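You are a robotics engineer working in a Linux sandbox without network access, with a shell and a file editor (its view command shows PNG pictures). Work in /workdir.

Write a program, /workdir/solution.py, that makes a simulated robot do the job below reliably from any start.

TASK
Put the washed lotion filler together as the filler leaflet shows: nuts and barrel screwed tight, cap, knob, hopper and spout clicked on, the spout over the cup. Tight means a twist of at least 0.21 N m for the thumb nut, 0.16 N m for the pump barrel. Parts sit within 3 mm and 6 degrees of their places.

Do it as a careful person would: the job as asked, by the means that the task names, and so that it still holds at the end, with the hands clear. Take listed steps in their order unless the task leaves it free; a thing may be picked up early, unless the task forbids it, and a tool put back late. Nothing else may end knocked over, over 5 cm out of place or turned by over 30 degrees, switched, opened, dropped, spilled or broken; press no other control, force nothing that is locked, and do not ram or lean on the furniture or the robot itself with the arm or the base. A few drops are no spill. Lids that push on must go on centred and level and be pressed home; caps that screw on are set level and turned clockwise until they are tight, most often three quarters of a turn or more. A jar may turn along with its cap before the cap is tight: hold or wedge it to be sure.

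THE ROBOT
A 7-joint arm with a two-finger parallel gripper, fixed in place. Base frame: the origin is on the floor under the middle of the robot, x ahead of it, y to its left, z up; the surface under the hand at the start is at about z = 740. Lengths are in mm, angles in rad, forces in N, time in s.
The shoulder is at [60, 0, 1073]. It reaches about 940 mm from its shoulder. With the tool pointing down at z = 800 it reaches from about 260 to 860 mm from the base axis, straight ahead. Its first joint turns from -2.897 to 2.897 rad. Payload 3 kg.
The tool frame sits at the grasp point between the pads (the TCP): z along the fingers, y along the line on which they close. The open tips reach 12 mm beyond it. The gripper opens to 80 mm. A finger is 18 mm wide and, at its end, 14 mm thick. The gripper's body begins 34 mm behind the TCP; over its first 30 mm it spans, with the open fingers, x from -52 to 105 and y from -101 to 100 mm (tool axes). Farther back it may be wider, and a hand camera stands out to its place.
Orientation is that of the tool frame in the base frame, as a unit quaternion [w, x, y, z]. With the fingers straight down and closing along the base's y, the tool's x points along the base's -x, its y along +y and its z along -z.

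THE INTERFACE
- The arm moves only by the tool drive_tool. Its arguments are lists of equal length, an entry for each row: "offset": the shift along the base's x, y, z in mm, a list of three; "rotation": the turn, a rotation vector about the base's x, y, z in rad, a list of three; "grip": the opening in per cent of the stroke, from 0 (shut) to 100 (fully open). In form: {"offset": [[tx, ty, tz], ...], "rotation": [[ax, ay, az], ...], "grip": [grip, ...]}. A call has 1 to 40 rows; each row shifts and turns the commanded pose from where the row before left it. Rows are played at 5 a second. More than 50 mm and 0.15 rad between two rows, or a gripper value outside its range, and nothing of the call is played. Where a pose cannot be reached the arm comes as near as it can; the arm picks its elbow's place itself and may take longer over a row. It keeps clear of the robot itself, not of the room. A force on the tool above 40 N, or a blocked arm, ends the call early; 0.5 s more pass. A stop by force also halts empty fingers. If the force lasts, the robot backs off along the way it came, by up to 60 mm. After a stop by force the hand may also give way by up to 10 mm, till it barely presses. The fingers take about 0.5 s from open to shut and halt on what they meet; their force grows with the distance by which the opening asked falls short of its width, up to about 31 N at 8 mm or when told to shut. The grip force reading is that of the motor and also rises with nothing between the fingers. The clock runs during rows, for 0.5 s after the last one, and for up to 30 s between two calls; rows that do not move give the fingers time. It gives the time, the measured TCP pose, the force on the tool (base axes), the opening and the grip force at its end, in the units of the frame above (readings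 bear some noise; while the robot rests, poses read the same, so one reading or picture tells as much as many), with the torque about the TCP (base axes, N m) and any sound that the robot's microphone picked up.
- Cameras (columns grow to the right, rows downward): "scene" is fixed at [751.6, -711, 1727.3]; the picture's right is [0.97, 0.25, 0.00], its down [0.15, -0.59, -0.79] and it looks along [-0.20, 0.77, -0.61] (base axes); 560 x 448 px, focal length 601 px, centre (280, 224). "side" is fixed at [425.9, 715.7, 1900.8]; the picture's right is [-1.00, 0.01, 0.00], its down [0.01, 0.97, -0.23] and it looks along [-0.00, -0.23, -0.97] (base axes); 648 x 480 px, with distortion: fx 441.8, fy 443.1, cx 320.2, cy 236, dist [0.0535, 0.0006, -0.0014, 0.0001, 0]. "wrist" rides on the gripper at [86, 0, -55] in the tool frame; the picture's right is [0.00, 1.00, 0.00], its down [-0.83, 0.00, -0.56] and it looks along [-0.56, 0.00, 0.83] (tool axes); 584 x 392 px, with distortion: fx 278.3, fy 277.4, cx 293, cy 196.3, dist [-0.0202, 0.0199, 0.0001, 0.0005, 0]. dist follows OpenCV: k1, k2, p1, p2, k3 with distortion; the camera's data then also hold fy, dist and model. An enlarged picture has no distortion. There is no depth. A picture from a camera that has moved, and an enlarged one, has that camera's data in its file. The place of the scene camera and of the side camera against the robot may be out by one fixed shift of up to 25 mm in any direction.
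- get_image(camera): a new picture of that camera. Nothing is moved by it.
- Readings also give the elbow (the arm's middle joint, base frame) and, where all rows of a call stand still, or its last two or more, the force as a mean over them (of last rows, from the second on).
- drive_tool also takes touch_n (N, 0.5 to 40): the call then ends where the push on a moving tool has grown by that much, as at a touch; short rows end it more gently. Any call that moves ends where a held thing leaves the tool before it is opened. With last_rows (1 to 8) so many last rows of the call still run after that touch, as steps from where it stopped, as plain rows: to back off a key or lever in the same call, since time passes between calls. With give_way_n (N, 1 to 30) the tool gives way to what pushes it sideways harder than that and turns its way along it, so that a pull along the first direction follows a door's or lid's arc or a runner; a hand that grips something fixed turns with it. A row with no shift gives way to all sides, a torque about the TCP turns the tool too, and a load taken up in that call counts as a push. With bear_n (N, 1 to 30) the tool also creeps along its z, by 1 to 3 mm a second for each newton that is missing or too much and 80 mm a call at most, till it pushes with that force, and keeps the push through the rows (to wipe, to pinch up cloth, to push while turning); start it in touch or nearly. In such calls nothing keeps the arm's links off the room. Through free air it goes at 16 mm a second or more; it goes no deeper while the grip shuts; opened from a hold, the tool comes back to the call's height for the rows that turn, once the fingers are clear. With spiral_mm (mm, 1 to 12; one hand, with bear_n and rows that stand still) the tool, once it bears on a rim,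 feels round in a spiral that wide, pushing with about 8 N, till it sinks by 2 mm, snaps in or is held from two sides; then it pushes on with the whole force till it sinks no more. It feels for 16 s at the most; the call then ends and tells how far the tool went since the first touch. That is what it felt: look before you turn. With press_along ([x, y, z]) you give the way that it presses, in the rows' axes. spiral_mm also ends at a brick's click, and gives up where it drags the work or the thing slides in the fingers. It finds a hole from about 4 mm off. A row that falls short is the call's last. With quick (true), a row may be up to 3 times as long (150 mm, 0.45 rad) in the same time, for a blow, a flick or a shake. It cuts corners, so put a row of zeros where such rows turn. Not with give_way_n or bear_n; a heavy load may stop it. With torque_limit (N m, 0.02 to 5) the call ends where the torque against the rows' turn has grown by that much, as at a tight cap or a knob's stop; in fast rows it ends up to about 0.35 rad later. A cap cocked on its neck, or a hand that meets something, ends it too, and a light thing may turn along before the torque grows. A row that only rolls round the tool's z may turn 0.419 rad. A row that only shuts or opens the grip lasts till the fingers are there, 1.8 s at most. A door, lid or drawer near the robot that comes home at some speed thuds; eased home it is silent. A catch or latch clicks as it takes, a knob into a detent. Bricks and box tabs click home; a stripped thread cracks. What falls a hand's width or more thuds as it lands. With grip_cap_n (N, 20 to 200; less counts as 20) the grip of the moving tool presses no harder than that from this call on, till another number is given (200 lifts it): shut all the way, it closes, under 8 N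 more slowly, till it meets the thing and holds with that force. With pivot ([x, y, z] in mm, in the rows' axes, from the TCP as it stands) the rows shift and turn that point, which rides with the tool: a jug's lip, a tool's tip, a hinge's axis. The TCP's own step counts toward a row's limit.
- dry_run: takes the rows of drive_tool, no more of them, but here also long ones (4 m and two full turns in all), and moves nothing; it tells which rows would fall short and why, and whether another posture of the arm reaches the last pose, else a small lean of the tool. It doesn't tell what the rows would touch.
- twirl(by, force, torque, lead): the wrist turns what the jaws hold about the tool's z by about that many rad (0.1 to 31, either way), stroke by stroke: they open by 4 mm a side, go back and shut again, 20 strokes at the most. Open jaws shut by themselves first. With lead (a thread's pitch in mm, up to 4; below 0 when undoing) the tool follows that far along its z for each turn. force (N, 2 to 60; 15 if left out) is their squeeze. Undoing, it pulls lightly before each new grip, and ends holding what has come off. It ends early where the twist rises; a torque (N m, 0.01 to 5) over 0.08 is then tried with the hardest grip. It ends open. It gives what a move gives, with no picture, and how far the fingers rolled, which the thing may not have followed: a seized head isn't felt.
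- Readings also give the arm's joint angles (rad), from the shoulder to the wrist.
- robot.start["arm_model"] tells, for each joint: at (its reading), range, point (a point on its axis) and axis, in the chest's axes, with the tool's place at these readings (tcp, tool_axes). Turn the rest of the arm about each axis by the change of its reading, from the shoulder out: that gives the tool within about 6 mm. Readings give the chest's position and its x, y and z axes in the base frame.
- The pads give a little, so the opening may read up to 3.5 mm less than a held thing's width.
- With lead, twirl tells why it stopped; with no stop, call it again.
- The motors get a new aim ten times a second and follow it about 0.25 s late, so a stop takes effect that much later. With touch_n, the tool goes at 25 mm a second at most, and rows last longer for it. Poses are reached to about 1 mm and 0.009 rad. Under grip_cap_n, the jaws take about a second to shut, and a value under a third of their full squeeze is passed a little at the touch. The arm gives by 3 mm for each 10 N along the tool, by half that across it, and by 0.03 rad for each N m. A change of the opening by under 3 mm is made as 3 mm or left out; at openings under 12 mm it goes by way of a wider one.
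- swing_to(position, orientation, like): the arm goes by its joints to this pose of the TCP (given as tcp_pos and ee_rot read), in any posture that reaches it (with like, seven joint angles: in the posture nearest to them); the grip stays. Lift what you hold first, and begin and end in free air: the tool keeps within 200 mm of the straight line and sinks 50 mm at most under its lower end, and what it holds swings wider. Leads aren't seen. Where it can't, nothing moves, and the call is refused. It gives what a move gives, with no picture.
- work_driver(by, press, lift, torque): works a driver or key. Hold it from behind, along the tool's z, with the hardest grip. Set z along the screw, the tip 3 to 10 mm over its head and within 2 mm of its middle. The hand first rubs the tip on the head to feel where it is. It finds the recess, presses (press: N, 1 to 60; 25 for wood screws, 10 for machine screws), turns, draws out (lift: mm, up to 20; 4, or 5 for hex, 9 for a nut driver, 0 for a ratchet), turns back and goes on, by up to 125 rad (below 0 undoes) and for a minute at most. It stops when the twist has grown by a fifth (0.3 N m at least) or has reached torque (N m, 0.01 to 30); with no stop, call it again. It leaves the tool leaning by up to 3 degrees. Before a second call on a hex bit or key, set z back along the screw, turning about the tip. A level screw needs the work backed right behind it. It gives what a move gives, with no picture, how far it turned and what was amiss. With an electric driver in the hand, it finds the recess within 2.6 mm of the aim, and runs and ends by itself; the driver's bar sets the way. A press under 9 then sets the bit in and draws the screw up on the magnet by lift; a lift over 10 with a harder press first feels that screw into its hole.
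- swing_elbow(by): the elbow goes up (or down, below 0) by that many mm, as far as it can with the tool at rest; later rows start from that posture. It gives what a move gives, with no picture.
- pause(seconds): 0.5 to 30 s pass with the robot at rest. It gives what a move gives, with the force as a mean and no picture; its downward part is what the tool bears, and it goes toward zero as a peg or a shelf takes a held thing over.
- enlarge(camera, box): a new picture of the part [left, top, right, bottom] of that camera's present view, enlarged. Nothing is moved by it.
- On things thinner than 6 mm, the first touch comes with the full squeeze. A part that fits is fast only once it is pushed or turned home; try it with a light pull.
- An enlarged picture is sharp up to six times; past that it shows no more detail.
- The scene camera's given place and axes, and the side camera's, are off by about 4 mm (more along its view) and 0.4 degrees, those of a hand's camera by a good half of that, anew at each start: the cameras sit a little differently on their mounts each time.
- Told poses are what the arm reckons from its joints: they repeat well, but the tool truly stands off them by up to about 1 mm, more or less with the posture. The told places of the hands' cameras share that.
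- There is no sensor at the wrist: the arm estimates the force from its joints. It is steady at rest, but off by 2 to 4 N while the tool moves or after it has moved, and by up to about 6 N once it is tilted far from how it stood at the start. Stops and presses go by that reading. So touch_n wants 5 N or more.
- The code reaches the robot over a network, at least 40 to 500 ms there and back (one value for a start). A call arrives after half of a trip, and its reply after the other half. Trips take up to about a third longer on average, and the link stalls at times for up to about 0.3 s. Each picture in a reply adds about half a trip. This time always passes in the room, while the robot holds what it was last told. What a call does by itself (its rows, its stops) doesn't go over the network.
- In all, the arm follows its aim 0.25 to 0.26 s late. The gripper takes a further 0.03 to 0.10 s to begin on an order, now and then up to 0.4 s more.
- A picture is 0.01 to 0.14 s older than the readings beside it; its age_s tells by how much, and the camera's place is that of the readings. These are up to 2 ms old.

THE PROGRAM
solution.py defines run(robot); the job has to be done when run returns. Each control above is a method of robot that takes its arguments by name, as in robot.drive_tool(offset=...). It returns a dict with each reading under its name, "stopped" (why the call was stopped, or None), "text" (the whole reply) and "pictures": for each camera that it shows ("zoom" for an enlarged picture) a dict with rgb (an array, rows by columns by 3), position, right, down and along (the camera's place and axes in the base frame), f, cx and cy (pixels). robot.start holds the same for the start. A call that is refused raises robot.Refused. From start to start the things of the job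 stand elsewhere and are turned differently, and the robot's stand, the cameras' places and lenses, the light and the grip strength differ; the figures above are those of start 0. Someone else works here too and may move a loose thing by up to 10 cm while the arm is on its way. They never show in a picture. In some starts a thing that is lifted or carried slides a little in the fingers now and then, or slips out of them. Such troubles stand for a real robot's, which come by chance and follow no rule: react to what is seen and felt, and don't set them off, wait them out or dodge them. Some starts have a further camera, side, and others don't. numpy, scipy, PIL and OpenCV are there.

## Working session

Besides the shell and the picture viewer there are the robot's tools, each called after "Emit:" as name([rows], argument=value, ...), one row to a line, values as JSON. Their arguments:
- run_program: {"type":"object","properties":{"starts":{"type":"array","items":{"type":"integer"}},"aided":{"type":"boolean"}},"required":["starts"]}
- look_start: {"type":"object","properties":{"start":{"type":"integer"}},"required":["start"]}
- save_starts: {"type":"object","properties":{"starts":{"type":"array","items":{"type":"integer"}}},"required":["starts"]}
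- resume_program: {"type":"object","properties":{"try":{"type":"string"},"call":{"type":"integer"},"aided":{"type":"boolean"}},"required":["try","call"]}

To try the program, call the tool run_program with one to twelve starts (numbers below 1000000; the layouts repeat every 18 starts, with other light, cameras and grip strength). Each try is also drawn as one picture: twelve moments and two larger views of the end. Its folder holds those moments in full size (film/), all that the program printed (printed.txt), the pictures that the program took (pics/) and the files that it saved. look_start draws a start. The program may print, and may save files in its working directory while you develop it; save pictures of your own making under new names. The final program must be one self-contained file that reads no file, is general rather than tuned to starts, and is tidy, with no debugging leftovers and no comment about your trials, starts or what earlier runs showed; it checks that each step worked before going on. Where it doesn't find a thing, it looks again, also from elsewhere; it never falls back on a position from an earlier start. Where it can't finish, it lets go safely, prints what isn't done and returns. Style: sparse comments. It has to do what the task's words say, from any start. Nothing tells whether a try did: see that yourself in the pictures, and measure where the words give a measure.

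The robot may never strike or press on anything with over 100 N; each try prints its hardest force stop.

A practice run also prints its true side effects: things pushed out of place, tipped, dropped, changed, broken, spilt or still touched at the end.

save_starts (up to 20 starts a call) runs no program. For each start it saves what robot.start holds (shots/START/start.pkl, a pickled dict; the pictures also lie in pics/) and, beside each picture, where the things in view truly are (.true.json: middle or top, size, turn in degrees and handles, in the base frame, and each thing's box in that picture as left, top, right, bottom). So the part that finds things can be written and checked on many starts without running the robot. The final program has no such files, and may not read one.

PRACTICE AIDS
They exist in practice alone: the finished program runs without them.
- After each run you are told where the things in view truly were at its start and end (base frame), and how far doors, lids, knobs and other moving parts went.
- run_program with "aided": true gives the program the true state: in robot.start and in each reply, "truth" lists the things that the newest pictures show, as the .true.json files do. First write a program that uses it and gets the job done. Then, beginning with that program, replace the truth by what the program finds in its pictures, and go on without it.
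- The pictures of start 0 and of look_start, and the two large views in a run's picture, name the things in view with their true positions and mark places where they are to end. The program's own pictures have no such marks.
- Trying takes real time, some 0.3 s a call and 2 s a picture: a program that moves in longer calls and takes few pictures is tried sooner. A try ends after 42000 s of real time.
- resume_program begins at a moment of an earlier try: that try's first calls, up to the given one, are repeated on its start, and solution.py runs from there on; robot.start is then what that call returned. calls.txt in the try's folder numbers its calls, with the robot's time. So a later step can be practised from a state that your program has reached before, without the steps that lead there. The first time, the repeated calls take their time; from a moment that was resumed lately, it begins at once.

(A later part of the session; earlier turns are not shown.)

```bash
cd /workdir && cat src/70_work.py
```

```text
# ---------------------------------------------------------------- handling

PARTS = ("base", "tray 1", "tray 2", "cover", "gasket", "block", "lid", "knob", "hopper", "barrel", "piston", "cap",
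         "valve 1", "valve 2", "nut 1", "nut 2", "spout", "collar", "cup")
AROUND = np.vstack([np.eye(3), -np.eye(3)])


class Worker:
    def __init__(self, robot):
        self.arm, self.scene = Arm(robot), Scene()
        self.planner = Planner(self.arm, self.scene)
        self.held = self.grasp = self.grip = self.origin = None

    @property
    def load(self):
        return (shape_of(self.held), self.grip) if self.held else None

    # ------------------------------------------------------------ moving

    def holding(self):
        if self.held and self.arm.opening < self.grasp.hold.width - 5:
            self.scene.last[self.held], self.held = self.arm.tool @ self.grip, None
        return bool(self.held)

    def check_grip(self):
        name = self.held
        if name and not self.holding():
            raise Failed(f"the {name} slipped out of the fingers")

    def move(self, path, speed=160.0, **options):
        stopped = len(path) and self.arm.follow(path, speed, **options)
        self.check_grip()
        if stopped:
            raise Failed(f"the arm stopped on its way: {stopped}")

    def travel(self, goal, opening=None):
        """Up, across and gently down. The fingers open or shut only on the way across."""
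        arm = self.arm
        opening = arm.asked if opening is None else opening
        self.planner.shunned.append(goal)
        up, over, down = self.planner.route(goal, max(opening, arm.opening), self.load)
        self.move(up, rest=0)
        arm.asked = opening
        self.move(over)
        self.move(down, 25.0, touch_n=15)
        shift, turn = arm.miss(goal)
        log('travel', goal[:3, 3], 'tops', over[[0, -1], 2, 3].round(), 'miss', np.linalg.norm([shift, turn], axis=1) * [1, 100], 'astray', round(arm.astray))  #dev
        if np.linalg.norm(shift) > 6 or np.linalg.norm(turn) > 0.05:
            raise Failed("the arm did not get where it was to go")
        self.planner.shunned.pop()

    def stand_clear(self):
        """Raise the empty hand well above the parts, and bring the elbow back up."""
        arm = self.arm
        azimuth = bearing(arm.tool[:3, 3])
        self.travel(pose(heading(azimuth) * 560 + EZ * (TABLE + 340), fingers_down(azimuth)))
        posture = arm.chain.solve(arm.tool[None])[0][0]
        if np.abs(posture - arm.joints).max() > 0.15:
            arm.call("swing_to", position=arm.reading["tcp_pos"], orientation=arm.reading["ee_rot"], like=posture.tolist())

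    # ------------------------------------------------------------ looking

    def picture(self, points, margin=8.0):
        view = self.arm.picture((points[:, None] + margin * AROUND).reshape(-1, 3))
        view.loads = [self.load] if self.held else []
        return view

    def station(self, azimuth):
        self.travel(pose(heading(azimuth) * 660 + EZ * (TABLE + 360), fingers_down(azimuth + np.pi / 2, -0.6)), 80)

    def calibrate(self):
        arm = self.arm
        for azimuth in (0.4, 0.0, 0.8):
            self.station(azimuth)
            views = []
            for opening in (80, 55, 30):
                arm.grip(opening)
                views.append(arm.picture(apply(arm.tool, pad_shape(opening + 16).edges[:, None, :3] + 8 * AROUND).reshape(-1, 3)))
            score = calibrate(arm.mount, views)
            log('calibrated', (inv(arm.told) @ arm.mount)[:3, 3], f'{score:.2f}')  #dev
            if score > 0.5:
                return
            arm.mount[:] = arm.told
        raise Failed("the camera does not see the finger pads")

    def survey(self, shift=0.0):
        """Look over the whole table from above; tells where each loose part may be that is not where it was."""
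        scene, views = self.scene, []
        azimuths = np.radians(np.linspace(-45, 100, 12) + shift)
        for azimuth in azimuths[::1 if bearing(self.arm.tool[:3, 3]) < azimuths.mean() else -1]:
            self.station(azimuth)
            views.append(self.arm.picture(box=np.tile(self.arm.lens.size, 2) * [0.175, 0.175, 0.825, 0.825]))
        if scene.built and scene.follow_base(views) < 0.5:
            apart = Scene()
            apart.find(["base"], views)
            scene.move_base(apart.places.get("base", scene.places["base"]))
        stray = []
        for name in PARTS:
            if name not in scene.places:
                stray.append(name)
            elif name not in (*scene.built, *FIXTURES) and not (name == "base" and scene.built):
                fit = scene.locate(name, scene.places[name], views)
                scene.places[name] = fit.T
                stray += [name] * int(fit.score < 0.65)
        leads = scene.find(stray, views)
        log('survey: stray', stray if len(stray) < 9 else len(stray), 'missing', [n for n in stray if n not in scene.places], *[f'{n} {show(scene.places[n])}' for n in stray if n in scene.places and len(stray) < 9])  #dev
        return leads

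    def look_round(self, name):
        """Views of a part from up to three sides, with the fingers higher than it could stand."""
        points, views = self.scene.cloud([name]), []
        foot = np.r_[points[:, :2].mean(axis=0), points[:, 2].min()]
        tall = min(np.ptp(shape_of(name).skin, axis=0).max(), 135)
        for yaws in np.split(bearing(foot) - self.arm.chain.range[6].mean() + np.linspace(-2.3, 2.3, 12), 3):
            tools = [backed(pose(foot, fingers_down(yaw, lean)), tall + back)
                     for back in (45, 100, 160) for lean in (0, 0.3, -0.3) for yaw in yaws]
            merit = self.planner.merits(tools, 80, [name], watch=points[::7], need=12) * np.repeat([1, 0.7, 0.5], 12)
            if merit.any():
                self.travel(tools[int(np.argmax(merit))], 80)
                views.append(self.picture(points, 25))
        return views

    def examine(self, name, leads):
        """Find out from close by at which of the leads a part is and how it lies; gives the views that show it."""
        scene, best, shown, tried = self.scene, Fit(None, 0.58, 0.0), [], [np.zeros(3)]
        for T in leads:
            middle = apply(T, shape_of(name).middle)
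            if best.score < 0.72 and len(tried) < 6 and np.linalg.norm(np.array(tried) - middle, axis=1).min() > 10:
                tried.append(middle)
                scene.places[name] = T
                scene.last.setdefault(name, T)
                views = self.look_round(name)
                fit = scene.identify(name, T, views)
                log('  examine', name, T[:3, 3], len(views), 'views:', show(fit.T), f'score {fit.score:.2f} seen {fit.seen:.2f}'); record('fit', name, fit.T, views); tell(kind_of(name))  #dev
                if fit.score > best.score:
                    best, shown = fit, views
        scene.places.pop(name, None)
        if shown:
            scene.places[name] = best.T
        return shown

    def sight(self, name, views):
        """Fit a loose part again from close by."""
        old = self.scene.places[name]
        fit = self.scene.locate(name, old, views, sag=1.5)
        T = fit.T
        if SYMMETRY[kind_of(name)] > 2 and T[:3, 2] @ old[:3, 2] > 0:
            T = pose(T[:3, 3], rot(swing(old[:3, 2], T[:3, 2])) @ old[:3, :3])
        log('  sight', name, show(T), 'moved', T[:3, 3] - old[:3, 3], f'score {fit.score:.2f} seen {fit.seen:.2f}'); record('fit', name, T, views)  #dev
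        if judge(shape_of(name), T, views[-1:], self.scene.others(name, "rails")).score < 0.55:
            raise Failed(f"the {name} is not where it was")
        self.scene.places[name] = T
        change = inv(old) @ T
        return np.linalg.norm(change[:3, 3]) < 8 and np.linalg.norm(rotvec(change[:3, :3])) < 0.2

    def weigh_up(self):
        """Measure how the held part sits in the fingers, where it may have slid."""
        shape = shape_of(self.held)
        view = self.picture(apply(self.arm.tool @ self.grip, shape.skin), 12)
        view.loads, tool = [], view.tool

        def fit_from(slide, tip, slack):
            T = shifted(turned(tool @ self.grip, tool[:3, 1] * tip, tool[:3, 3]), -EZ * slide)
            return fit_shape(shape, T, [view], slack, reach=(5, 3, 1.5, 0.8, 0.5), axes=tool[:3, :3], centre=tool[:3, 3])

        roll = 0.05 if self.held in ("spout", "cover") else 0.01
        fit = fit_from(0, 0, (2, 1, 1, roll, 0.04, roll))
        starts = itertools.product((0, 3, 6, 10, 15), (0, -0.12, 0.12, -0.3, 0.3) if fit.score < 0.8 else (0,))
        others = [fit_from(slide, tip, (3, 1, 3, 2 * roll, 0.1, 2 * roll)) for slide, tip in starts]
        fit = max([fit] + [other for other in others if other.score > fit.score + 0.035], key=lambda fit: fit.score)
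        change = inv(tool) @ fit.T @ inv(self.grip)
        log('  in hand', self.held, change[:3, 3], rotvec(change[:3, :3]) * 100, f'score {fit.score:.2f} seen {fit.seen:.2f}'); record('hand', self.held, fit.T, [view])  #dev
        if fit.score < 0.45:
            raise Failed(f"the {self.held} does not sit in the fingers as it should")
        self.grip = inv(tool) @ fit.T

    def aim_at(self, site, spin):
        """Hold the part beside its seat so that the camera sees where it enters, and measure the target there."""
        arm, scene, target = self.arm, self.scene, site.target
        shape, T, wide = shape_of(target), scene.places[target], self.held in STRIPS
        entries = apply(site.at(scene, site.rise), [(x, 0, 0) for x in ((-STUD_X, STUD_X) if wide else (0,))])
        radius = 14 if wide else min(shape_of(self.held).skin[:, 0].max(), 27) + 6
        tool = site.at(scene, site.rise) @ spin @ inv(self.grip)
        ways = [heading(bearing(tool[:3, 1]) + k * np.pi / 4) for k in range(8)]
        offsets = np.array([d + z * EZ for d in [0 * EX] + [r * way for r in (38, 72, 110) for way in ways] for z in (20, 50)])
        merit = self.planner.merits([shifted(tool, d) for d in offsets], arm.opening, rises=(30, 60, 90, 120), load=self.load, need=8)
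        for k in np.flatnonzero(merit):
            view = arm.preview(shifted(tool, offsets[k]))
            view.loads = [self.load]
            trace = Trace(view, shape, T, scene.others(target, *FIXTURES))
            near = np.linalg.norm(apply(T, trace.points)[:, None] - entries, axis=2) < radius + 6
            merit[k] = merit[k] ** 0.3 * (np.sqrt(trace.weight @ near).sum() + 0.01) / (1 + np.linalg.norm(offsets[k]) / 300)
        if not merit.any():
            raise Failed(f"there is no room to look at the {target}")
        first = offsets[np.argmax(merit)]
        second = offsets[np.argmax(merit * np.minimum(np.linalg.norm(offsets - first, axis=1), 90))]
        views = []
        for offset in (first, second):
            self.travel(shifted(tool, offset))
            views.append(self.picture(entries, radius + 12))

        def measure():
            slack, others = (2, 2, 1, 0, 0, 0.01 * wide), scene.others(target, *FIXTURES)
            return fit_shape(shape, scene.places[target], views, slack, others, hop=2.5)

        fit = measure()
        if fit.score < 0.75:
            scene.follow_base(views)
            fit = measure()
        log('  target', target, first.round(), second.round(), 'moved', fit.T[:3, 3] - T[:3, 3], f'yaw {np.degrees(bearing(fit.T[:3, 0])):.2f} score {fit.score:.2f} seen {fit.seen:.2f}'); record('fit', target, fit.T, views)  #dev
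        if fit.score < 0.58:
            raise Failed(f"the {target} is not where it was")
        scene.places[target] = fit.T

    # ------------------------------------------------------------ taking and leaving

    def take(self, name, grasp):
        """Grip a loose part; tells False if it lies so differently that the hold has to be chosen anew."""
        arm, scene, hold = self.arm, self.scene, grasp.hold
        views = []
        for back in (75, 34):
            near = backed(scene.places[name] @ grasp.spin @ hold.T, back)
            self.move([near], 25.0, touch_n=12) if views else self.travel(near, grasp.opening)
            views.append(self.picture(scene.cloud([name])))
            if not self.sight(name, views):
                self.move([backed(arm.aim, 75 - back)])
                return False
        T = scene.places[name] @ grasp.spin
        tool = T @ hold.T
        way = tool[:3, 2]
        arm.trim(backed(tool, 28), way, tool[:3, 1] if name in STRIPS else way)
        left = np.clip(arm.miss(tool)[0] @ way, 24, 32)
        touched = arm.lower(np.clip(28, left - 1, left + 0.5), 10, way)
        if np.linalg.norm(arm.miss(tool)[0]) > (3 if touched else 4.5):
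            self.planner.shunned.append(tool)
            arm.unload()
            self.move([backed(tool, 75)], 60.0)
            raise Failed(f"the fingers met something beside the {name}")
        arm.grip(0)
        off = apply(inv(arm.tool), tool[:3, 3])
        log('  gripped', name, arm.opening, arm.reading['grasp_force'], 'off', off, arm.force)  #dev
        if not -4.5 < arm.opening - hold.width < 2:
            gripped = arm.opening
            arm.grip(grasp.opening)
            self.move([backed(tool, 75)], 60.0)
            raise Failed(f"the fingers shut to {gripped:.0f} mm on the {name}")
        self.held, self.grasp, self.grip = name, grasp, shifted(inv(hold.T), off * [1, 0, 1])
        self.origin = scene.places.pop(name) @ grasp.spin, grasp
        return True

    def let_go(self):
        arm = self.arm
        arm.unload()
        self.scene.places[self.held] = arm.tool @ self.grip
        self.held = None
        arm.grip(self.grasp.opening)
        self.move([backed(arm.aim, 75)], 60.0)

    def put_back(self):
        """Put the held part down by feel, the same side up as it was taken: at a free spot, or else where it was."""
        with contextlib.suppress(Failed):
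            self.weigh_up()
        place, self.grasp = self.origin
        tool, skin = place @ inv(self.grip), apply(place, shape_of(self.held).skin)
        foot = np.r_[skin[:, :2].mean(axis=0), skin[:, 2].min()]
        spots = self.scene.free_spots(self.held, np.linalg.norm((skin - foot)[:, :2], axis=1).max() + 8)
        tools = [shifted(turned(tool, EZ * k * np.pi / 6, foot), spot - foot + EZ * 10) for spot in spots for k in range(12)]
        merit = self.planner.merits(tools, self.grasp.opening, rises=(40,), backs=(35, 75), load=self.load, need=6)
        tool = tools[int(np.argmax(merit))] if merit.any() else tool
        self.travel(shifted(tool, EZ * 35))
        self.arm.trim(shifted(tool, EZ * 25))
        self.put_down_here()

    def put_down_here(self):
        self.arm.lower(apply(self.arm.tool @ self.grip, shape_of(self.held).skin)[:, 2].min() - TABLE + 3, 7, step=2.5)
        self.let_go()

    def sink(self, site, spin, allowed):
        """Lower the held part into a site by feel; tells whether it got there, but for the gap allowed."""
        arm = self.arm

        def gap():
            self.check_grip()
            return (arm.tool @ self.grip)[2, 3] - site.at(self.scene, site.rest)[2, 3]

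        tool = site.at(self.scene, site.rise + 4) @ spin @ inv(self.grip)
        arm.trim(tool, idle=unit(tool[:3, 1] * [1, 1, 0]) if self.held in STRIPS else EZ)
        for attempt, touch in enumerate((7, 12, 12)):
            if attempt == 2 and site.target:
                arm.rows([], rest=3, bear_n=9, spiral_mm=3)
                arm.aim = arm.tool
            if not arm.lower(gap() - 4 * (not site.fall), touch) and not site.fall:
                arm.lower(gap() + 3, touch, step=1.5)
            log(f'  sink gap {gap():.2f}', 'off', (arm.tool @ self.grip)[:2, 3] - site.at(self.scene)[:2, 3], arm.force)  #dev
            if gap() < (allowed if attempt else 1.6):
                return True
        arm.unload()
        self.move([shifted(arm.aim, EZ * (site.rise - site.rest - gap() + 15))], 40.0)
        return False

    def set_down(self, site, grasp):
        """Bring the held part to rest in a site, still in the fingers."""
        for allowed in (1.6, 1.6, np.clip(site.rise - site.rest - 4, 1.6, 6)):
            self.weigh_up()
            if site.target:
                self.aim_at(site, grasp.spin)
            self.travel(site.at(self.scene, site.rise + 20) @ grasp.spin @ inv(self.grip))
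            self.weigh_up()
            if self.sink(site, grasp.spin, allowed):
                self.grasp = grasp
                return
        raise Failed(f"the {self.held} does not go in")

    def drag_near(self, name):
        """Pull a strip that lies out of reach closer by its near end; tells whether that could be tried."""
        arm, T = self.arm, self.scene.places[name]
        end = -np.sign(T[:3, 0] @ T[:3, 3])
        options = [(hold, spin) for along in (60, -60, 85, -85, 100, -100) for hold in top_holds(name, along)
                   for spin in spins_of(name, T) if (spin @ hold.T)[0, 3] * end > 0]
        merit, opened = self.planner.rate([T @ spin @ hold.T for hold, spin in options], [hold.openings for hold, _ in options],
                                          [name], backs=(35, 75))
        best = np.argmax(merit * [hold.merit for hold, _ in options])
        if not merit[best] or np.linalg.norm(T[:2, 3]) < 780:
            return False
        if self.take(name, Grasp(*options[best], opened[best])):
            self.move([shifted(arm.aim, EZ * 7)], 20.0)
            self.move([shifted(arm.aim, unit(T[:3, 0] * [1, 1, 0]) * end * 70)], 25.0, touch_n=14)
            arm.lower(10, 7, step=1.5)
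            self.let_go()
        return True

    # ------------------------------------------------------------ fastening

    def press(self, most):
        """Push down bit by bit until a snap is heard or that force is reached."""
        arm = self.arm
        clicks = arm.clicks
        arm.rows([], rest=3)
        start, top, force = arm.force, arm.tool[2, 3], np.zeros(3)
        inward = -unit(arm.tool[:3, 3] * [1, 1, 0])
        for _ in range(24):
            if arm.clicks > clicks or force[2] > most or top - arm.tool[2, 3] > 4:
                break
            stopped = arm.rows([-1.2 * EZ + 0.28 * force * [1, 1, 0] + 0.36 * inward * (force[2] > 1.5)], rest=2)
            force = arm.force - start
            if stopped:
                break
        log(f'  pressed {top - arm.tool[2, 3]:.1f}', force, 'snap' * (arm.clicks > clicks))  #dev
        arm.unload()

    def push_home(self, name, seat, height, opening):
        """Press a part down with the fingertips, if there is room for that."""
        arm, point = self.arm, apply(seat.at(self.scene), EZ * height)
        tools = [pose(point - R @ [9 * np.sign(lean), 0, 12], R) for lean in (0, -0.7, 0.7, -0.85, 0.85, -1, 1)
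                 for R in (fingers_down(yaw, lean) for yaw in np.arange(24) * np.pi / 12)]
        own = apply(self.scene.places[name], shape_of(name).skin)
        own = own[own[:, 2] > point[2] + 8]
        tools = [shifted(tool, EZ * 4) for tool in tools if HAND_BOXES.distance(apply(inv(tool), own)) > 4
                 and finger_boxes(opening).distance(apply(inv(tool), own)) > 1]
        merit = self.planner.merits(tools, opening, [name], seat.target, rises=(8,), backs=(30, 60))
        if not merit.any():
            return
        tool = tools[int(np.argmax(merit))]
        self.travel(backed(tool, 60), opening)
        self.move([shifted(tool, EZ * 6)], 25.0, touch_n=12)
        arm.trim(shifted(tool, EZ * 2))
        clicks = arm.clicks
        arm.lower(10, 6, step=1.5)
        log(f'  tips touch {arm.tool[2, 3] - tool[2, 3] + 4:.1f}', tool[:3, 2])  #dev
        if arm.clicks == clicks:
            self.press(32)
        arm.unload()
        self.move([shifted(arm.aim, EZ * 5), backed(shifted(arm.aim, EZ * 5), 60)], 60.0)
        if arm.clicks == clicks:
            self.planner.shunned.append(tool)

    def screw_tight(self, name, seat, pitch, torque):
        """Turn a part in strokes, within the widest sector in which the hand has room, until it is tight."""
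        arm, hold = self.arm, holds(kind_of(name))[0]
        opening, bottom = hold.width + 16, seat.at(self.scene)[:3, 3]
        centre = np.r_[bottom[:2], self.scene.places[name][2, 3] + hold.T[2, 3]]
        yaws = bearing(bottom) - arm.chain.range[6].mean() - np.arange(-2.4, 2.41, 0.1)
        tools = [pose(centre, fingers_down(yaw)) for yaw in yaws]
        free = self.planner.merits(tools, opening + 4, [name], seat.target, rises=(bottom[2] - self.scene.places[name][2, 3],), backs=(40,)) > 0.25
        runs = [list(run) for good, run in itertools.groupby(range(len(yaws)), free.__getitem__) if good]
        sector = max(runs, key=len, default=[])
        if len(sector) < 7:
            raise Failed(f"there is no room to turn the {name}")
        spare = max(len(sector) - 19, 2) // 2
        first, stroke = tools[sector[spare]], yaws[sector[spare]] - yaws[sector[-1 - spare]]
        log('  sector', len(sector), 'stroke', round(stroke, 2))  #dev
        self.travel(backed(first, 45), opening)
        arm.trim(backed(first, 28))
        if arm.lower(28, 10):
            raise Failed(f"the fingers met something beside the {name}")
        rolled = 0.0
        while rolled < 2 * np.pi * (seat.rest / pitch + 2.5):
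            q0 = arm.joints[6]  #dev
            stopped = arm.call("twirl", by=stroke, force=15, torque=torque, lead=pitch)
            rolled += float(arm.reading.get("fingers rolled", 0.0))
            log(f'  twirl rolled {rolled:.1f} dq7 {arm.joints[6] - q0:.2f}', arm.tool[:3, 3] - centre, arm.reading.get('strokes'))  #dev
            if stopped:
                break
            arm.asked = opening
            down = min(rolled * pitch / (2 * np.pi), centre[2] - hold.T[2, 3] - bottom[2] + 0.5)
            self.move([shifted(first, -EZ * down)])
        arm.asked = opening
        self.move([backed(arm.tool, 75)], 60.0)
        if not stopped or "twist" not in stopped:
            raise Failed(f"the {name} did not come tight: {stopped}")
        self.scene.places[name] = seat.at(self.scene)
```

```bash
cd /workdir && cat src/50_scene.py && cat src/60_plan.py
```

```text
# ---------------------------------------------------------------- what is where

def kind_of(name):
    return name.split()[0]


def shape_of(name):
    return SHAPES[kind_of(name)]


def facing(views, point):
    """The three views that have the point nearest to their middle."""
    return sorted(views, key=lambda view: np.linalg.norm(view.project(point) - view.size / 2))[:3]


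def knurl_down(T, view):
    """The pose of a lying barrel, turned end for end if its grey knurl is not at the bottom."""
    front = bearing(apply(inv(T), view.camera[:3, 3]))
    side = np.array([19 * heading(front + a) for a in np.linspace(-0.7, 0.7, 7)])[:, None]
    ends = [sample(view.light, view.project(apply(T, side + EZ * np.linspace(h, h + 9, 7)[:, None]))) for h in (3, 83)]
    bottom, top = (np.median(end[..., 2] / end[..., 0]) for end in ends)
    return T @ pose(EZ * 95, FLIP) if top > bottom else T


class Scene:
    """Where the parts are, which of them are built in, and where those that are missed were last."""

    def __init__(self):
        self.places, self.built, self.last = {}, [], {}
        self.fence = np.zeros((0, 3))

    def others(self, *skip):
        return [(shape_of(name), T) for name, T in self.places.items() if name not in skip]

    def cloud(self, names):
        return np.vstack([np.zeros((0, 3))] + [apply(self.places[n], shape_of(n).skin) for n in names if n in self.places])

    @property
    def stack(self):
        return [name for name in STRIPS if name in self.built]

    def floor(self, points):
        """The height of the table, tray, base plate or stack under each point."""
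        height = np.full(np.shape(points)[:-1], TABLE)
        tops = [("tray 1", (145, 160), TRAY), ("tray 2", (145, 160), TRAY), ("base", (125, 75), TABLE + PLATE)]
        for name, half, top in tops + [(name, (115, 25), TABLE + STRIPS[name][1]) for name in self.stack[-1:]]:
            if name in self.places:
                height = np.where(np.all(np.abs(apply(inv(self.places[name]), points)[..., :2]) < half, axis=-1), top, height)
        return height

    def move_base(self, T):
        change = T @ inv(self.places["base"])
        self.places.update({name: change @ self.places[name] for name in ["base"] + self.built})

    def follow_base(self, views):
        """Move the base and what is built on it if the views show that it was pushed; tells how well it fits."""
        old, whole = self.places["base"], Shape().add(SHAPES["base"], np.zeros(3))
        for name in self.stack:
            whole.add(SHAPES[name], np.array([0, ROW_Y, STRIPS[name][0]]))
        others, views = self.others("base", *self.stack, *FIXTURES), facing(views, old[:3, 3])
        score = judge(whole, old, views, others).score
        fit = max((fit_shape(whole, old, views, (5, 5, 0.3, 0, 0, 0.03), others, (*wide, 3, 1.5, 0.8, 0.5))
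                   for wide in ((), (9, 5))), key=lambda fit: fit.score)
        log('  base', f'{score:.2f} -> {fit.score:.2f}', (inv(old) @ fit.T)[:3, 3], f'{np.degrees(bearing((inv(old) @ fit.T)[:3, 0])):.2f}')  #dev
        if fit.score > max(score + 0.06, 0.6):
            self.move_base(fit.T)
        return max(score, fit.score)

    def locate(self, name, T, views, sag=0.3):
        """Fit a loose part: as resting on what is under it, unless it fits better propped up."""
        kind, shape = kind_of(name), shape_of(name)
        middle = apply(T, shape.balance)
        others = [(s, at) for s, at in self.others(name, "rails") if np.linalg.norm(at[:2, 3] - middle[:2]) < 300]
        views = [view for view in facing(views, middle) if view.inside(view.project(middle), -100)]
        reach = (5, 3, 1.5, 0.8, 0.5)
        if kind == "barrel" and abs(T[2, 2]) < 0.5 and views:
            T = knurl_down(T, views[0])
        if kind in ("base", "tray"):
            return fit_shape(shape, shifted(T, EZ * (TABLE - T[2, 3])), views, (5, 5, 0.3, 0, 0, 0.05), others, reach)
        if apply(T, shape.skin)[:, 2].min() > TABLE + PLATE + 8:
            return fit_shape(shape, T, views, (1.5, 1.5, 1.5, 0.05, 0.05, 0.1), others, reach, centre=T[:3, 3])
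        floors = [self.floor(middle)] + [TRAY + 8] * (kind in ("gasket", "cover"))
        fits = [fit_shape(shape, shape.rested(T, floor), views, (5, 5, sag, 0, 0, 0.05), others, reach) for floor in floors]
        best = max(fits, key=lambda fit: fit.score)
        starts = [T] + [turned(best.T, heading(a) * 0.3, middle) for a in np.arange(4) * np.pi / 2
                        if 0.35 < best.score < 0.8 and kind not in STRIPS]
        free = max((fit_shape(shape, at, views, (5, 5, 3, 0.15, 0.15, 0.05), others, reach, hop=4.0 * (at is T and best.score > 0.35))
                    for at in starts), key=lambda fit: fit.score)
        skin = apply(free.T, shape.skin)
        return free if free.score > best.score + 0.04 and (skin[:, 2] - self.floor(skin)).min() > -3.5 else best

    def identify(self, name, T, views):
        """The best fit of a part about the middle that it has at T, whichever side is up."""
        kind, shape = kind_of(name), shape_of(name)
        middle, lowest = apply(T, shape.middle), apply(T, shape.skin)[:, 2].min()
        others = [(s, at) for s, at in self.others(name, "rails") if np.linalg.norm(at[:2, 3] - middle[:2]) < 200]
        starts = [T]
        for tip in (0,) if kind in STRIPS else (-3, 0, 3) if kind == "spout" else range(7):
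            for yaw in range(1 if SYMMETRY[kind] > 2 and tip % 6 == 0 else 12):
                at = turned(pose(middle - shape.middle), rotvec(rot(EZ * yaw * np.pi / 6) @ rot(EY * tip * np.pi / 6)), middle)
                starts.append(shifted(at, EZ * (lowest - apply(at, shape.skin)[:, 2].min())))
        rough = [fit_shape(shape, at, views, (6, 6, 4, 0.15, 0.15, 0.2), others, (8, 5, 3, 1.5)) for at in starts]
        rough = rough[:2] + sorted(rough[2:], key=lambda fit: -fit.score)[:4]
        fits = [self.locate(name, at, views, sag=1.5) for at in [T] + [fit.T for fit in rough]]
        log('   identify', *[f'{np.arccos(np.clip(fit.T[2, 2], -1, 1)):.2f}:{fit.score:.2f}' for fit in fits])  #dev
        for fit in fits:
            fit.score *= min(0.6 + fit.seen, 1)
        return max(fits, key=lambda fit: fit.score + (fit.T[2, 2] > 0.9) * (0.2 if fit.score > 0.8 else 0.04))

    def overlaps(self, name, T):
        """Whether a part at T would share its room with something that is already known."""
        shape = shape_of(name)
        if kind_of(name) == "tray":
            return self.floor(T[:3, 3]) > TABLE
        if np.any(np.linalg.norm(self.fence - apply(T, shape.middle), axis=1) < 27):
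            return True
        for other, at in self.places.items():
            if other not in FIXTURES and np.linalg.norm(at[:2, 3] - T[:2, 3]) < 250:
                for a, b, between in ((shape, shape_of(other), inv(at) @ T), (shape_of(other), shape, inv(T) @ at)):
                    if np.mean(b.distance(apply(between, a.middle + 0.75 * (a.skin[::3] - a.middle))) < 0) > 0.2:
                        return True
        return False

    def search(self, name, pictures, usual):
        """The scores and poses of the matches for a part among the known ones, the best first."""
        kind, shape, matches = kind_of(name), shape_of(name), [(0.0, None)]
        levels = [TRAY + 4 * (kind in STRIPS)] + [TABLE + STRIPS[top][1] for top in self.stack[-1:]]
        for pattern, level in itertools.product(patterns(kind, usual), [TABLE] if kind in ("base", "tray") else levels):
            peaks = []
            for T, tinted, promise in itertools.islice(pattern.peaks(pictures, level), 12):
                lift = (self.floor(apply(T, shape.balance)) - level) * (level > TABLE)
                if abs(lift) < 12 and not self.overlaps(name, shifted(T, EZ * lift)):
                    peaks.append((shifted(T, EZ * max(lift, 0)), tinted, promise))
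            for T, tinted, promise in peaks[:3]:
                if promise < 0.6 * matches[0][0]:
                    break
                fit = self.locate(name, T, [picture.view for picture in pictures])
                away = np.linalg.norm((T - self.last.get(name, T))[:2, 3])
                score = fit.score * min(tinted + 0.15, 1) * min(0.5 + fit.seen, 1) * np.interp(away, (200, 600), (1, 0.72))
                log('     try', name, show(fit.T), f'{fit.score:.2f} {tinted:.2f} {fit.seen:.2f}') if VERBOSE else 0  #dev
                if not self.overlaps(name, fit.T):
                    matches = sorted(matches + [(score - 0.06 * (not usual), fit.T)], key=lambda match: -match[0])
        return matches

    def find(self, names, views):
        """Search the views for the named parts; tells for each the poses that are worth a closer look."""
        pictures, leads = [Features(view) for view in views], {}
        self.last.update({name: self.places.pop(name) for name in names if name in self.places})
        for name in names:
            score, T = self.search(name, pictures, usual=True)[0]
            if score > 0.7:
                self.places[name], leads[name] = T, [T]
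        for name in [name for name in names if name not in leads]:
            matches = sorted(self.search(name, pictures, True) + self.search(name, pictures, False), key=lambda match: -match[0])
            leads[name] = [T for score, T in matches if score > 0.3]
            if matches[0][0] > 0.5:
                self.places[name] = matches[0][1]
            log('  doubtful', name, *[f'{score:.2f} {show(T)} |' for score, T in matches[:3] if T is not None])  #dev
        return leads

    def furnish(self):
        """Add what is fixed to the trays, and a fence before the things that stand behind them."""
        trays = [self.places[name] for name in FIXTURES[:2]]
        strips = self.cloud(STRIPS).mean(axis=0)
        trays.sort(key=lambda T: np.linalg.norm(T[:3, 3] - strips))
        middle, along = (trays[0][:3, 3] + trays[1][:3, 3]) / 2, unit((trays[1][:3, 3] - trays[0][:3, 3]) * [1, 1, 0])
        out = np.cross(EZ, along) * np.sign(np.cross(EZ, along) @ middle)
        self.places["rails"] = trays[0]
        self.places["rack"] = turned(trays[1], EZ * np.pi * (trays[1][:3, 1] @ out < 0))
        boards = [(s, 270 + 0.3 * h, h) for s in range(-700, 701, 20) for h in range(0, 340, 20)]
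        basket = itertools.product(range(0, 221, 20), range(180, 281, 20), (30, 50, 70))
        cloth = itertools.product(range(-180, 0, 20), range(220, 281, 20), (20, 40))
        self.fence = middle + np.array([*boards, *basket, *cloth]) @ [along, out, EZ]

    def visible(self, points, eye, skip):
        """The share of the points that an eye sees past the other parts."""
        hidden = np.zeros(len(points), bool)
        for shape, T in self.others(*skip, *FIXTURES):
            if np.linalg.norm(T[:2, 3] - points[0, :2]) < 260:
                hidden |= shape.hides(apply(inv(T), points), apply(inv(T), eye))
        return 1 - hidden.mean()

    def free_spots(self, name, radius):
        """Up to three places on the trays, within easy reach, where a part can be put down."""
        spots = np.array([apply(self.places[tray], [x, y, 5]) for tray in FIXTURES[:2]
                          for x in range(-105, 106, 15) for y in range(-120, 121, 15)])
        points = self.cloud(other for other in self.places if other != name)
        clear, open_air = (cKDTree(p[:, :2]).query(spots[:, :2])[0] for p in (points, points[points[:, 2] > TRAY + 35]))
        merit = 3 * np.minimum(clear, radius + 15) + 0.5 * np.minimum(open_air, 220)
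        merit -= 0.5 * np.maximum(np.abs(np.linalg.norm(spots[:, :2], axis=1) - 580) - 70, 0)
        chosen = []
        for k in np.argsort(-merit):
            if len(chosen) < 3 and clear[k] > radius + 3 and all(np.linalg.norm(spots[k] - spot) > 90 for spot in chosen):
                chosen.append(spots[k])
        return chosen
# ---------------------------------------------------------------- room to move

ROOMY = 25.0


class Boxes:
    def __init__(self, rows):
        low, high = (np.array([row[k] for row in rows], float) for k in (0, 1))
        middle, half = (low + high) / 2, (high - low) / 2
        axes = rot([EY * (row[2] if len(row) > 2 else 0.0) for row in rows]).swapaxes(1, 2)
        signs = np.array(list(itertools.product((-1, 1), repeat=3)))
        self.corners = (middle[:, None] + (signs * half[:, None]) @ axes).reshape(-1, 3)
        self.low, self.high = self.corners.min(axis=0)[:, None] - ROOMY, self.corners.max(axis=0)[:, None] + ROOMY
        self.axes, self.middle, self.half = axes, axes @ middle[..., None], half[..., None]

    def distance(self, points, T=np.eye(4)):
        """The least distance of the points from the boxes laid at the pose T, up to ROOMY."""
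        local = T[:3, :3].T @ points.T - (T[:3, 3] @ T[:3, :3])[:, None]
        local = local[:, np.all((local > self.low) & (local < self.high), axis=0)]
        d = np.abs(self.axes @ local - self.middle) - self.half
        return float((np.sqrt((np.maximum(d, 0) ** 2).sum(axis=1)) + np.minimum(d.max(axis=1), 0)).min(initial=ROOMY))


HAND_BOXES = Boxes(HAND)


def least(values, need):
    """The least of the values, or minus infinity as soon as one is less than is needed."""
    lowest = ROOMY
    for value in values:
        if value < need:
            return -np.inf
        lowest = min(lowest, value)
    return lowest


@functools.lru_cache(None)
def finger_boxes(opening, solid=False):
    """Both fingers at an opening; if solid, with the gap between them filled."""
    rows = [((a[0], 0 if solid else a[1] + opening / 2, a[2]), (b[0], b[1] + opening / 2, b[2])) for a, b in FINGER]
    return Boxes(rows + [((a[0], -b[1], a[2]), (b[0], -a[1], b[2])) for a, b in rows])


# ---------------------------------------------------------------- holds

TOP_LEANS = (0, -0.2, 0.2, -0.33, 0.33, -0.46, 0.46, -0.6, 0.6)
SIDE_LEANS = (0.72, 0.82, 0.95, 1.1, 1.3, 1.57, 1.85, 2.2, 2.4, 2.65)
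# For holds from the top: the width between the pads, and the heights of the grasp point, the best first.
TOP = {"block": (50, 22, 28), "valve": (12, 32.5), "gasket": (50, 9), "cover": (28.2, 24.8), "nut": (29.4, 15, 19.5),
       "barrel": (38, 86, 95), "piston": (10, 128), "cap": (45, 18, 21), "collar": (24, 18), "knob": (32, 21, 25.5),
       "cup": (52, 22, 25), "hopper": (58, 102, 110), "lid": (18, 28)}
# The same for holds from the side, and for those by a rim.
SIDE = {"valve": (12, 21), "nut": (29.4, 11, 8), "barrel": (38, 62, 45, 78, 28), "piston": (10, 40, 70), "cap": (45, 9, 6, 12),
        "collar": (24, 8, 5, 11), "knob": (32, 17.5, 14), "cup": (52, 11, 7, 15), "hopper": (58, 70, 88, 54), "lid": (18, 22),
        "spout": (24, 19)}
RIM = {"valve": (22.6, 4.5), "lid": (59, 8.5)}
TUBE = pose(EZ * 62.1, rot(EX * np.pi / 2))
# How much wider than a part the fingers may open beside it, and the merit of that.
PLAY = ((12, 1.0), (7, 0.7), (4.5, 0.4))


class Hold:
    """The tool's pose in a part's frame, the width between the pads there, and the openings to come and go with."""
< truncated lines 259-323 >
...return np.array([pose(R=rot(EZ * (first + 2 * np.pi * k / count))) for k in range(count)])


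def ease(tools):
    """From 1 for fingers straight down to 0 for poses that put the hand into the table."""
    tilt = np.arccos(np.clip(-tools[..., 2, 2], -1, 1))
    lowest = (tools[..., 2, :3] @ HAND_BOXES.corners.T).min(axis=-1) + tools[..., 2, 3]
    return (1 - 0.45 * tilt) * (1 - 0.6 * np.abs(tools[..., 2, 1])) * (tilt < 1.4) * (lowest > TABLE + 6)


class Site:
    """A place where a part is taken or left.

    The part enters it at the height rise and is let go at the height rest: once it touches, or else
    in the air if it is to fall. The pose is in the frame of the target, if there is one. Where the
    part is to be pressed on, it is best held near its axis. If need be, the fingers may brush what
    lies beside a part that is taken. Where the part topples, the plan ends at the cost still to go.
    """

    def __init__(self, local, target=None, rise=10.0, rest=0.0, fall=False, press=False, brush=False, to_go=np.inf):
        self.local, self.target, self.rise, self.rest = local, target, rise, rest
        self.fall, self.press, self.brush, self.to_go = fall, press, brush, to_go

    def at(self, scene, height=0.0):
        return shifted(scene.places[self.target] @ self.local if self.target else self.local, EZ * height)


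class Planner:
    """Chooses holds and ways that have room."""

    def __init__(self, arm, scene):
        self.arm, self.chain, self.scene = arm, arm.chain, scene
        self.shunned = []

    def points(self, skip, near):
        """Points on everything but the named parts, and those of them that the hand can meet at the given places."""
        points = np.vstack([self.scene.cloud(name for name in self.scene.places if name not in skip), self.scene.fence])
        return points, points[np.all((points > near.min(axis=0) - 220) & (points < near.max(axis=0) + 220), axis=1)]

    def hand_room(self, tool, close, known, load=None):
        """The clearance of the hand and its load; it counts threefold from what is known exactly."""
        room = min(HAND_BOXES.distance(close, tool), 3 * HAND_BOXES.distance(known, tool),
                   apply(tool, HAND_BOXES.corners)[:, 2].min() - TRAY)
        if load is not None:
            shape, T = load[0], tool @ load[1]
            inner = apply(inv(T), np.vstack([close, known]))
            inner = inner[np.all(np.abs(inner - shape.middle) < np.ptp(shape.skin, axis=0) / 2 + ROOMY, axis=1)]
            room = min(room, shape.distance(inner).min() if len(inner) else ROOMY, apply(T, shape.skin)[:, 2].min() - TRAY)
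        return room

    def finger_room(self, tool, points, fingers):
        tips = apply(tool, fingers.corners)
        return min(fingers.distance(points, tool), 3 * (tips[:, 2] - self.scene.floor(tips)).min())

    def arm_room(self, joints, points):
        """The clearance of the wrist and forearm in each posture."""
        room = np.full(len(joints), ROOMY)
        for starts, ends, radius in self.chain.links(joints):
            lowest = np.minimum(starts[:, 2], ends[:, 2]) - radius - 4
            room = np.minimum(room, lowest - TRAY - 4)
            tall = points[points[:, 2] > lowest.min(initial=9999) - ROOMY].T
            for k, (a, b) in enumerate(zip(starts, ends) if tall.size else ()):
                d = tall - a[:, None]
                d -= np.outer(b - a, np.clip((b - a) @ d / max((b - a) @ (b - a), 1e-6), 0, 1))
                room[k] = min(room[k], np.sqrt((d * d).sum(axis=0).min()) - radius - 4)
        return room

    def rate(self, tools, openings, skip=(), target=None, rises=(), backs=(), watch=None, load=None, brush=False, need=3):
        """The merit of each tool pose with the poses above and behind it that lead there (0 if it won't do), and its opening.

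        Each pose has a list of openings to choose from, with their merits.
        """
        tools = np.array(tools)
        merit, opened = ease(tools) * (self.chain.stretch(tools) < 720), np.zeros(len(tools))
        points, close = self.points((*skip, target), tools[:, :3, 3])
        known, ways, rooms = self.scene.cloud([target]), {}, {}
        around = np.vstack([close, known])
        around = around[np.all((around > tools[:, :3, 3].min(axis=0) - 150) & (around < tools[:, :3, 3].max(axis=0) + 150), axis=1)]
        for k in np.flatnonzero(merit):
            way = [tools[k]] + [shifted(tools[k], EZ * d) for d in rises] + [backed(tools[k], d) for d in backs]
            rooms[k] = least((self.hand_room(tool, close, known, load) for tool in way), need)
            best = 0.0
            for opening, share in openings[k] if rooms[k] > 0 else ():
                if share > best:
                    room = least((self.finger_room(tool, around, finger_boxes(round(opening))) for tool in way), -2 if brush else 0.8)
                    share *= np.interp(room, (-2.1, -2, 0.7, 0.8, 4), (0, 0.03, 0.12, 0.36, 1))
                    best, opened[k] = max((best, opened[k]), (share, opening))
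            merit[k] *= best
            if best:
                ways[k] = np.array(way)
        if not ways:
            return merit, opened
        joints, reach = self.chain.solve(np.concatenate(list(ways.values())))
        for (k, way), q, slack in zip(ways.items(), np.split(joints, len(ways)), reach.reshape(len(ways), -1).min(axis=1)):
            room = min(rooms[k], self.arm_room(q, np.vstack([points, known])).min()) if slack > 0 else 0
            merit[k] *= (room >= 3) * min(room / 15, 1) * min(0.3 + 2 * slack, 1) * (1 - 0.02 * abs(q[0, 6]))
            if watch is not None and merit[k]:
                merit[k] *= 0.3 + 0.7 * self.scene.visible(watch, (way[-1] @ self.arm.mount)[:3, 3], skip)
            for bad in self.shunned:
                between = inv(bad) @ way
                if np.linalg.norm(between[:, :3, 3], axis=1).min() < 15 and np.linalg.norm(rotvec(between[0, :3, :3])) < 0.35:
                    merit[k] *= 0.4
        return merit, opened

    def merits(self, tools, opening, *args, **options):
        return self.rate(tools, [[(opening, 1.0)]] * len(tools), *args, **options)[0] if tools else np.zeros(0)

    def grade(self, name, site, options):
        """The merit and the best grasp for each of the holds at a site."""
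        T = site.at(self.scene, site.rest)
        spins = spins_of(kind_of(name), T)
        merit, opened = (a.reshape(len(options), -1) for a in self.rate(
            np.concatenate([T @ spins @ hold.T for hold in options]), [hold.openings for hold in options for _ in spins],
            [name], site.target, (site.rise - site.rest + 20,), (25, 50, 75), apply(T, shape_of(name).edges[::5, :3]),
            brush=site.brush))
        merit[[site.press and not hold.can_press for hold in options]] *= 0.3
        return merit.max(axis=1), [Grasp(hold, spins[k], row[k]) for hold, k, row in zip(options, merit.argmax(axis=1), opened)]

    def stopovers(self, name, seat):
        """Sites where a part can be left for a new hold; a fallen one may be left at a tilt to topple towards upright."""
        kind, shape, now, sites = kind_of(name), shape_of(name), tilt_of(self.scene.places[name]), []

        def spread(T, **options):
            radius = np.linalg.norm(apply(T, shape.skin)[:, :2], axis=1).max() + 10 * bool(options)
            return [Site(pose(spot, rot(EZ * k * np.pi / 6)) @ T, **options)
                    for spot in self.scene.free_spots(name, radius) for k in range(1 if abs(T[2, 2]) > 0.99 else 12)]

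        for pattern in () if kind in STRIPS else patterns(kind, True) + patterns(kind, False):
            tilt = tilt_of(pattern.rest)
            if tilt < max(2.6, now + 0.3) and (tilt > 0.3 or kind != "spout"):
                sites += spread(pattern.rest)
        for tilt in (0.35, 0.55, 0.7, 0.95, 1.65, 1.85) if seat and kind not in STRIPS and len(patterns(kind, True)) == 1 else ():
            T = turned(pose(-shape.middle), EY * tilt, np.zeros(3))
            after = tilt_of(shape.rested(T, 0.0))
            if after < now - 0.7:
                T = shifted(T, -EZ * apply(T, shape.skin)[:, 2].min())
                sites += spread(T, rest=4.0, fall=True, to_go=8 + 12 * after + 10 * abs(tilt - after))
        if kind == "spout" and seat:
            sites += [Site(turned(seat.local, EZ * k * np.pi / 6), seat.target, seat.rise, seat.rest + 2, fall=True)
                      for k in range(-1, 8)]
        return sites

    def next_move(self, name, seat):
        """The next move of a part towards its seat, or without a seat to any free place, and the merit of the whole way.

        The cheapest chain of sites is taken with hopeful merits, which are checked until all on it are true ones.
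        """
        kind, options = kind_of(name), holds(kind_of(name))
        sites = [Site(self.scene.places[name], rise=15.0, brush=True)] + [seat] * bool(seat) + self.stopovers(name, seat)
        to_go = np.array([0.0 if site is seat else site.to_go if seat or not k else 3 - 3 * site.local[2, 2]
                          for k, site in enumerate(sites)])
        tools, worth = np.array([hold.T for hold in options]), np.array([hold.merit for hold in options])
        places = [site.at(self.scene, site.rest) for site in sites]
        merit = np.array([ease(T @ spins_of(kind, T)[:, None] @ tools).max(axis=0) for T in places])
        merit[1:] *= 0.75
        links, grasps = np.array([(worth * row * merit).max(axis=1) for row in merit]), {}
        while True:
            cost = np.where(to_go[:, None] < np.inf, np.inf, 4 + 1 / np.maximum(links, 1e-9))
            totals = [to_go]
            for _ in range(4):
                totals.append(np.minimum((cost + totals[-1]).min(axis=1), totals[-1]))
            if totals[-1][0] > 250:
                log('plan', name, 'merit 0.00 seat None')  #dev
                return 0.0, None
            chain = [0]
            for total in totals[-2::-1]:
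                if len(chain) == 1 or to_go[chain[-1]] == np.inf:
                    chain.append(int(np.argmin(cost[chain[-1]] + total)))
            legs = [(a, b, np.argsort(-worth * merit[a] * merit[b], kind="stable")) for a, b in zip(chain, chain[1:])]
            unsure = [(site, order) for a, b, order in legs for site in (a, b) if (site, order[0]) not in grasps]
            if not unsure:
                break
            site, order = min(unsure, key=lambda pair: pair[0])
            batch = [k for k in order[:12] if (site, k) not in grasps][:4 if SYMMETRY[kind] > 2 else 12]
            merit[site, batch], found = self.grade(name, sites[site], [options[k] for k in batch])
            grasps.update(zip(((site, k) for k in batch), found))
            links[site] = links[:, site] = (worth * merit[site] * merit).max(axis=1)
        goal, k = chain[1], legs[0][2][0]
        log('plan', name, f'merit {1 / (totals[-1][0] - 4):.2f}', 'seat' if sites[goal] is seat else f'via {sites[goal].target} ' + show(places[goal]), (options[k].T[:3, 3], round(float(np.arccos(-options[k].T[2, 2])), 2), [float(grasps[s, k].opening - options[k].width) for s in (0, goal)], [round(float(links[a, b]), 2) for a, b, _ in legs]))  #dev
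        return 1 / (totals[-1][0] - 4), (grasps[0, k], sites[goal], grasps[goal, k])

    def obstacles(self, name, site, movable):
        """The fewest of the movable parts that keep the hand from a good hold on a part at a site."""
        T, options = site.at(self.scene, site.rest), holds(kind_of(name))
        spins = spins_of(kind_of(name), T)
        tools = np.concatenate([T @ spins @ hold.T for hold in options])
        chosen = np.argsort(-ease(tools) * np.repeat([hold.merit for hold in options], len(spins)))[:120]
        openings = [options[k // len(spins)].openings for k in chosen]
        near = [other for other in movable if other != name and np.linalg.norm(self.scene.places[other][:2, 3] - T[:2, 3]) < 260]
        free, *singly = (self.rate(tools[chosen], openings, {name, *near} - {kept}, site.target, backs=(25, 50, 75))[0]
                         for kept in [None] + near)
        blocks = np.reshape(singly, (len(near), len(chosen))) < 0.45 * free
        return list(itertools.compress(near, blocks[:, np.argmax(free * 0.3 ** blocks.sum(axis=0))]))

    def route(self, goal, opening, load):
        """The lowest way to the goal that has room, in three legs: up, across and down."""
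        chain, start, fingers = self.chain, self.arm.tool, finger_boxes(round(opening), True)
        first, last = chain.angles(start, self.arm.joints), chain.angles(goal, chain.solve(goal[None])[0][0])
        a, b = start[:3, 3], goal[:3, 3]
        span = np.linalg.norm((b - a)[:2])
        t = np.linspace(0, 1, int(max(span / 15, np.abs(last - first).max() / 0.1)) + 3)[:, None]
        bulge = np.abs(np.sin(np.pi * t)) ** 0.6
        line = (a + t * (b - a)) * [1, 1, 0]
        radius = np.linalg.norm(line, axis=1, keepdims=True)
        stretch = max(700, chain.stretch(start), chain.stretch(goal))
        points, _ = self.points((), line)

        def clear(way, need):
            rooms = (min(self.hand_room(tool, points, points[:0], load), self.finger_room(tool, points, fingers)) for tool in way)
            return least(rooms, need) > 0

        lowest = max(min(a[2], b[2]), TABLE + 165 if load is None and span > 60 else 0)
        for height in np.arange(lowest, max(lowest + 1, 1200), 20):
            tops = np.maximum([a[2], b[2]], height)
            up, down = (np.array([shifted(T, EZ * d) for d in np.linspace(0, top - T[2, 3], int((top - T[2, 3]) / 20 + 1.95))])
                        for T, top in zip((start, goal), tops))
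            up, down = chain.draw_in(up, stretch), chain.draw_in(down, stretch)
            aside = [tool for leg in (up, down) for tool in leg if np.linalg.norm(tool[:2, 3] - leg[0, :2, 3]) > 3]
            for upright, pull in ((0, 0), (0, 40), (1, 0), (1, 50), (1, 120)) if clear(aside, 3) else ():
                way = np.tile(np.eye(4), (len(t), 1, 1))
                way[:, :3, 3] = unit(line) * np.maximum(radius - pull * bulge, min(radius[0], radius[-1], 430))
                way[:, 2, 3] = np.linspace(*tops, len(t))
                angles = first + t * (last - first)
                azimuth = chain.azimuth(way)[:, None]
                angles[:, :1] += azimuth - azimuth[0] - t * (azimuth[-1] - azimuth[0])
                angles[:, 1:] *= 1 - upright * bulge
                way[:, :3, :3] = Rotation.from_euler("ZYX", angles).as_matrix() @ FLIP
                joints, reach = chain.solve(chain.draw_in(way, stretch))
                if reach[1:].min() > -0.06 and np.abs(np.diff(joints, axis=0)).max() < 0.45:
                    if clear(way, 17) and self.arm_room(joints, points).min() > 17:
                        return up[1:], way[1:], down[-2::-1]
                    break
        raise Failed("there is no way with room")
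```

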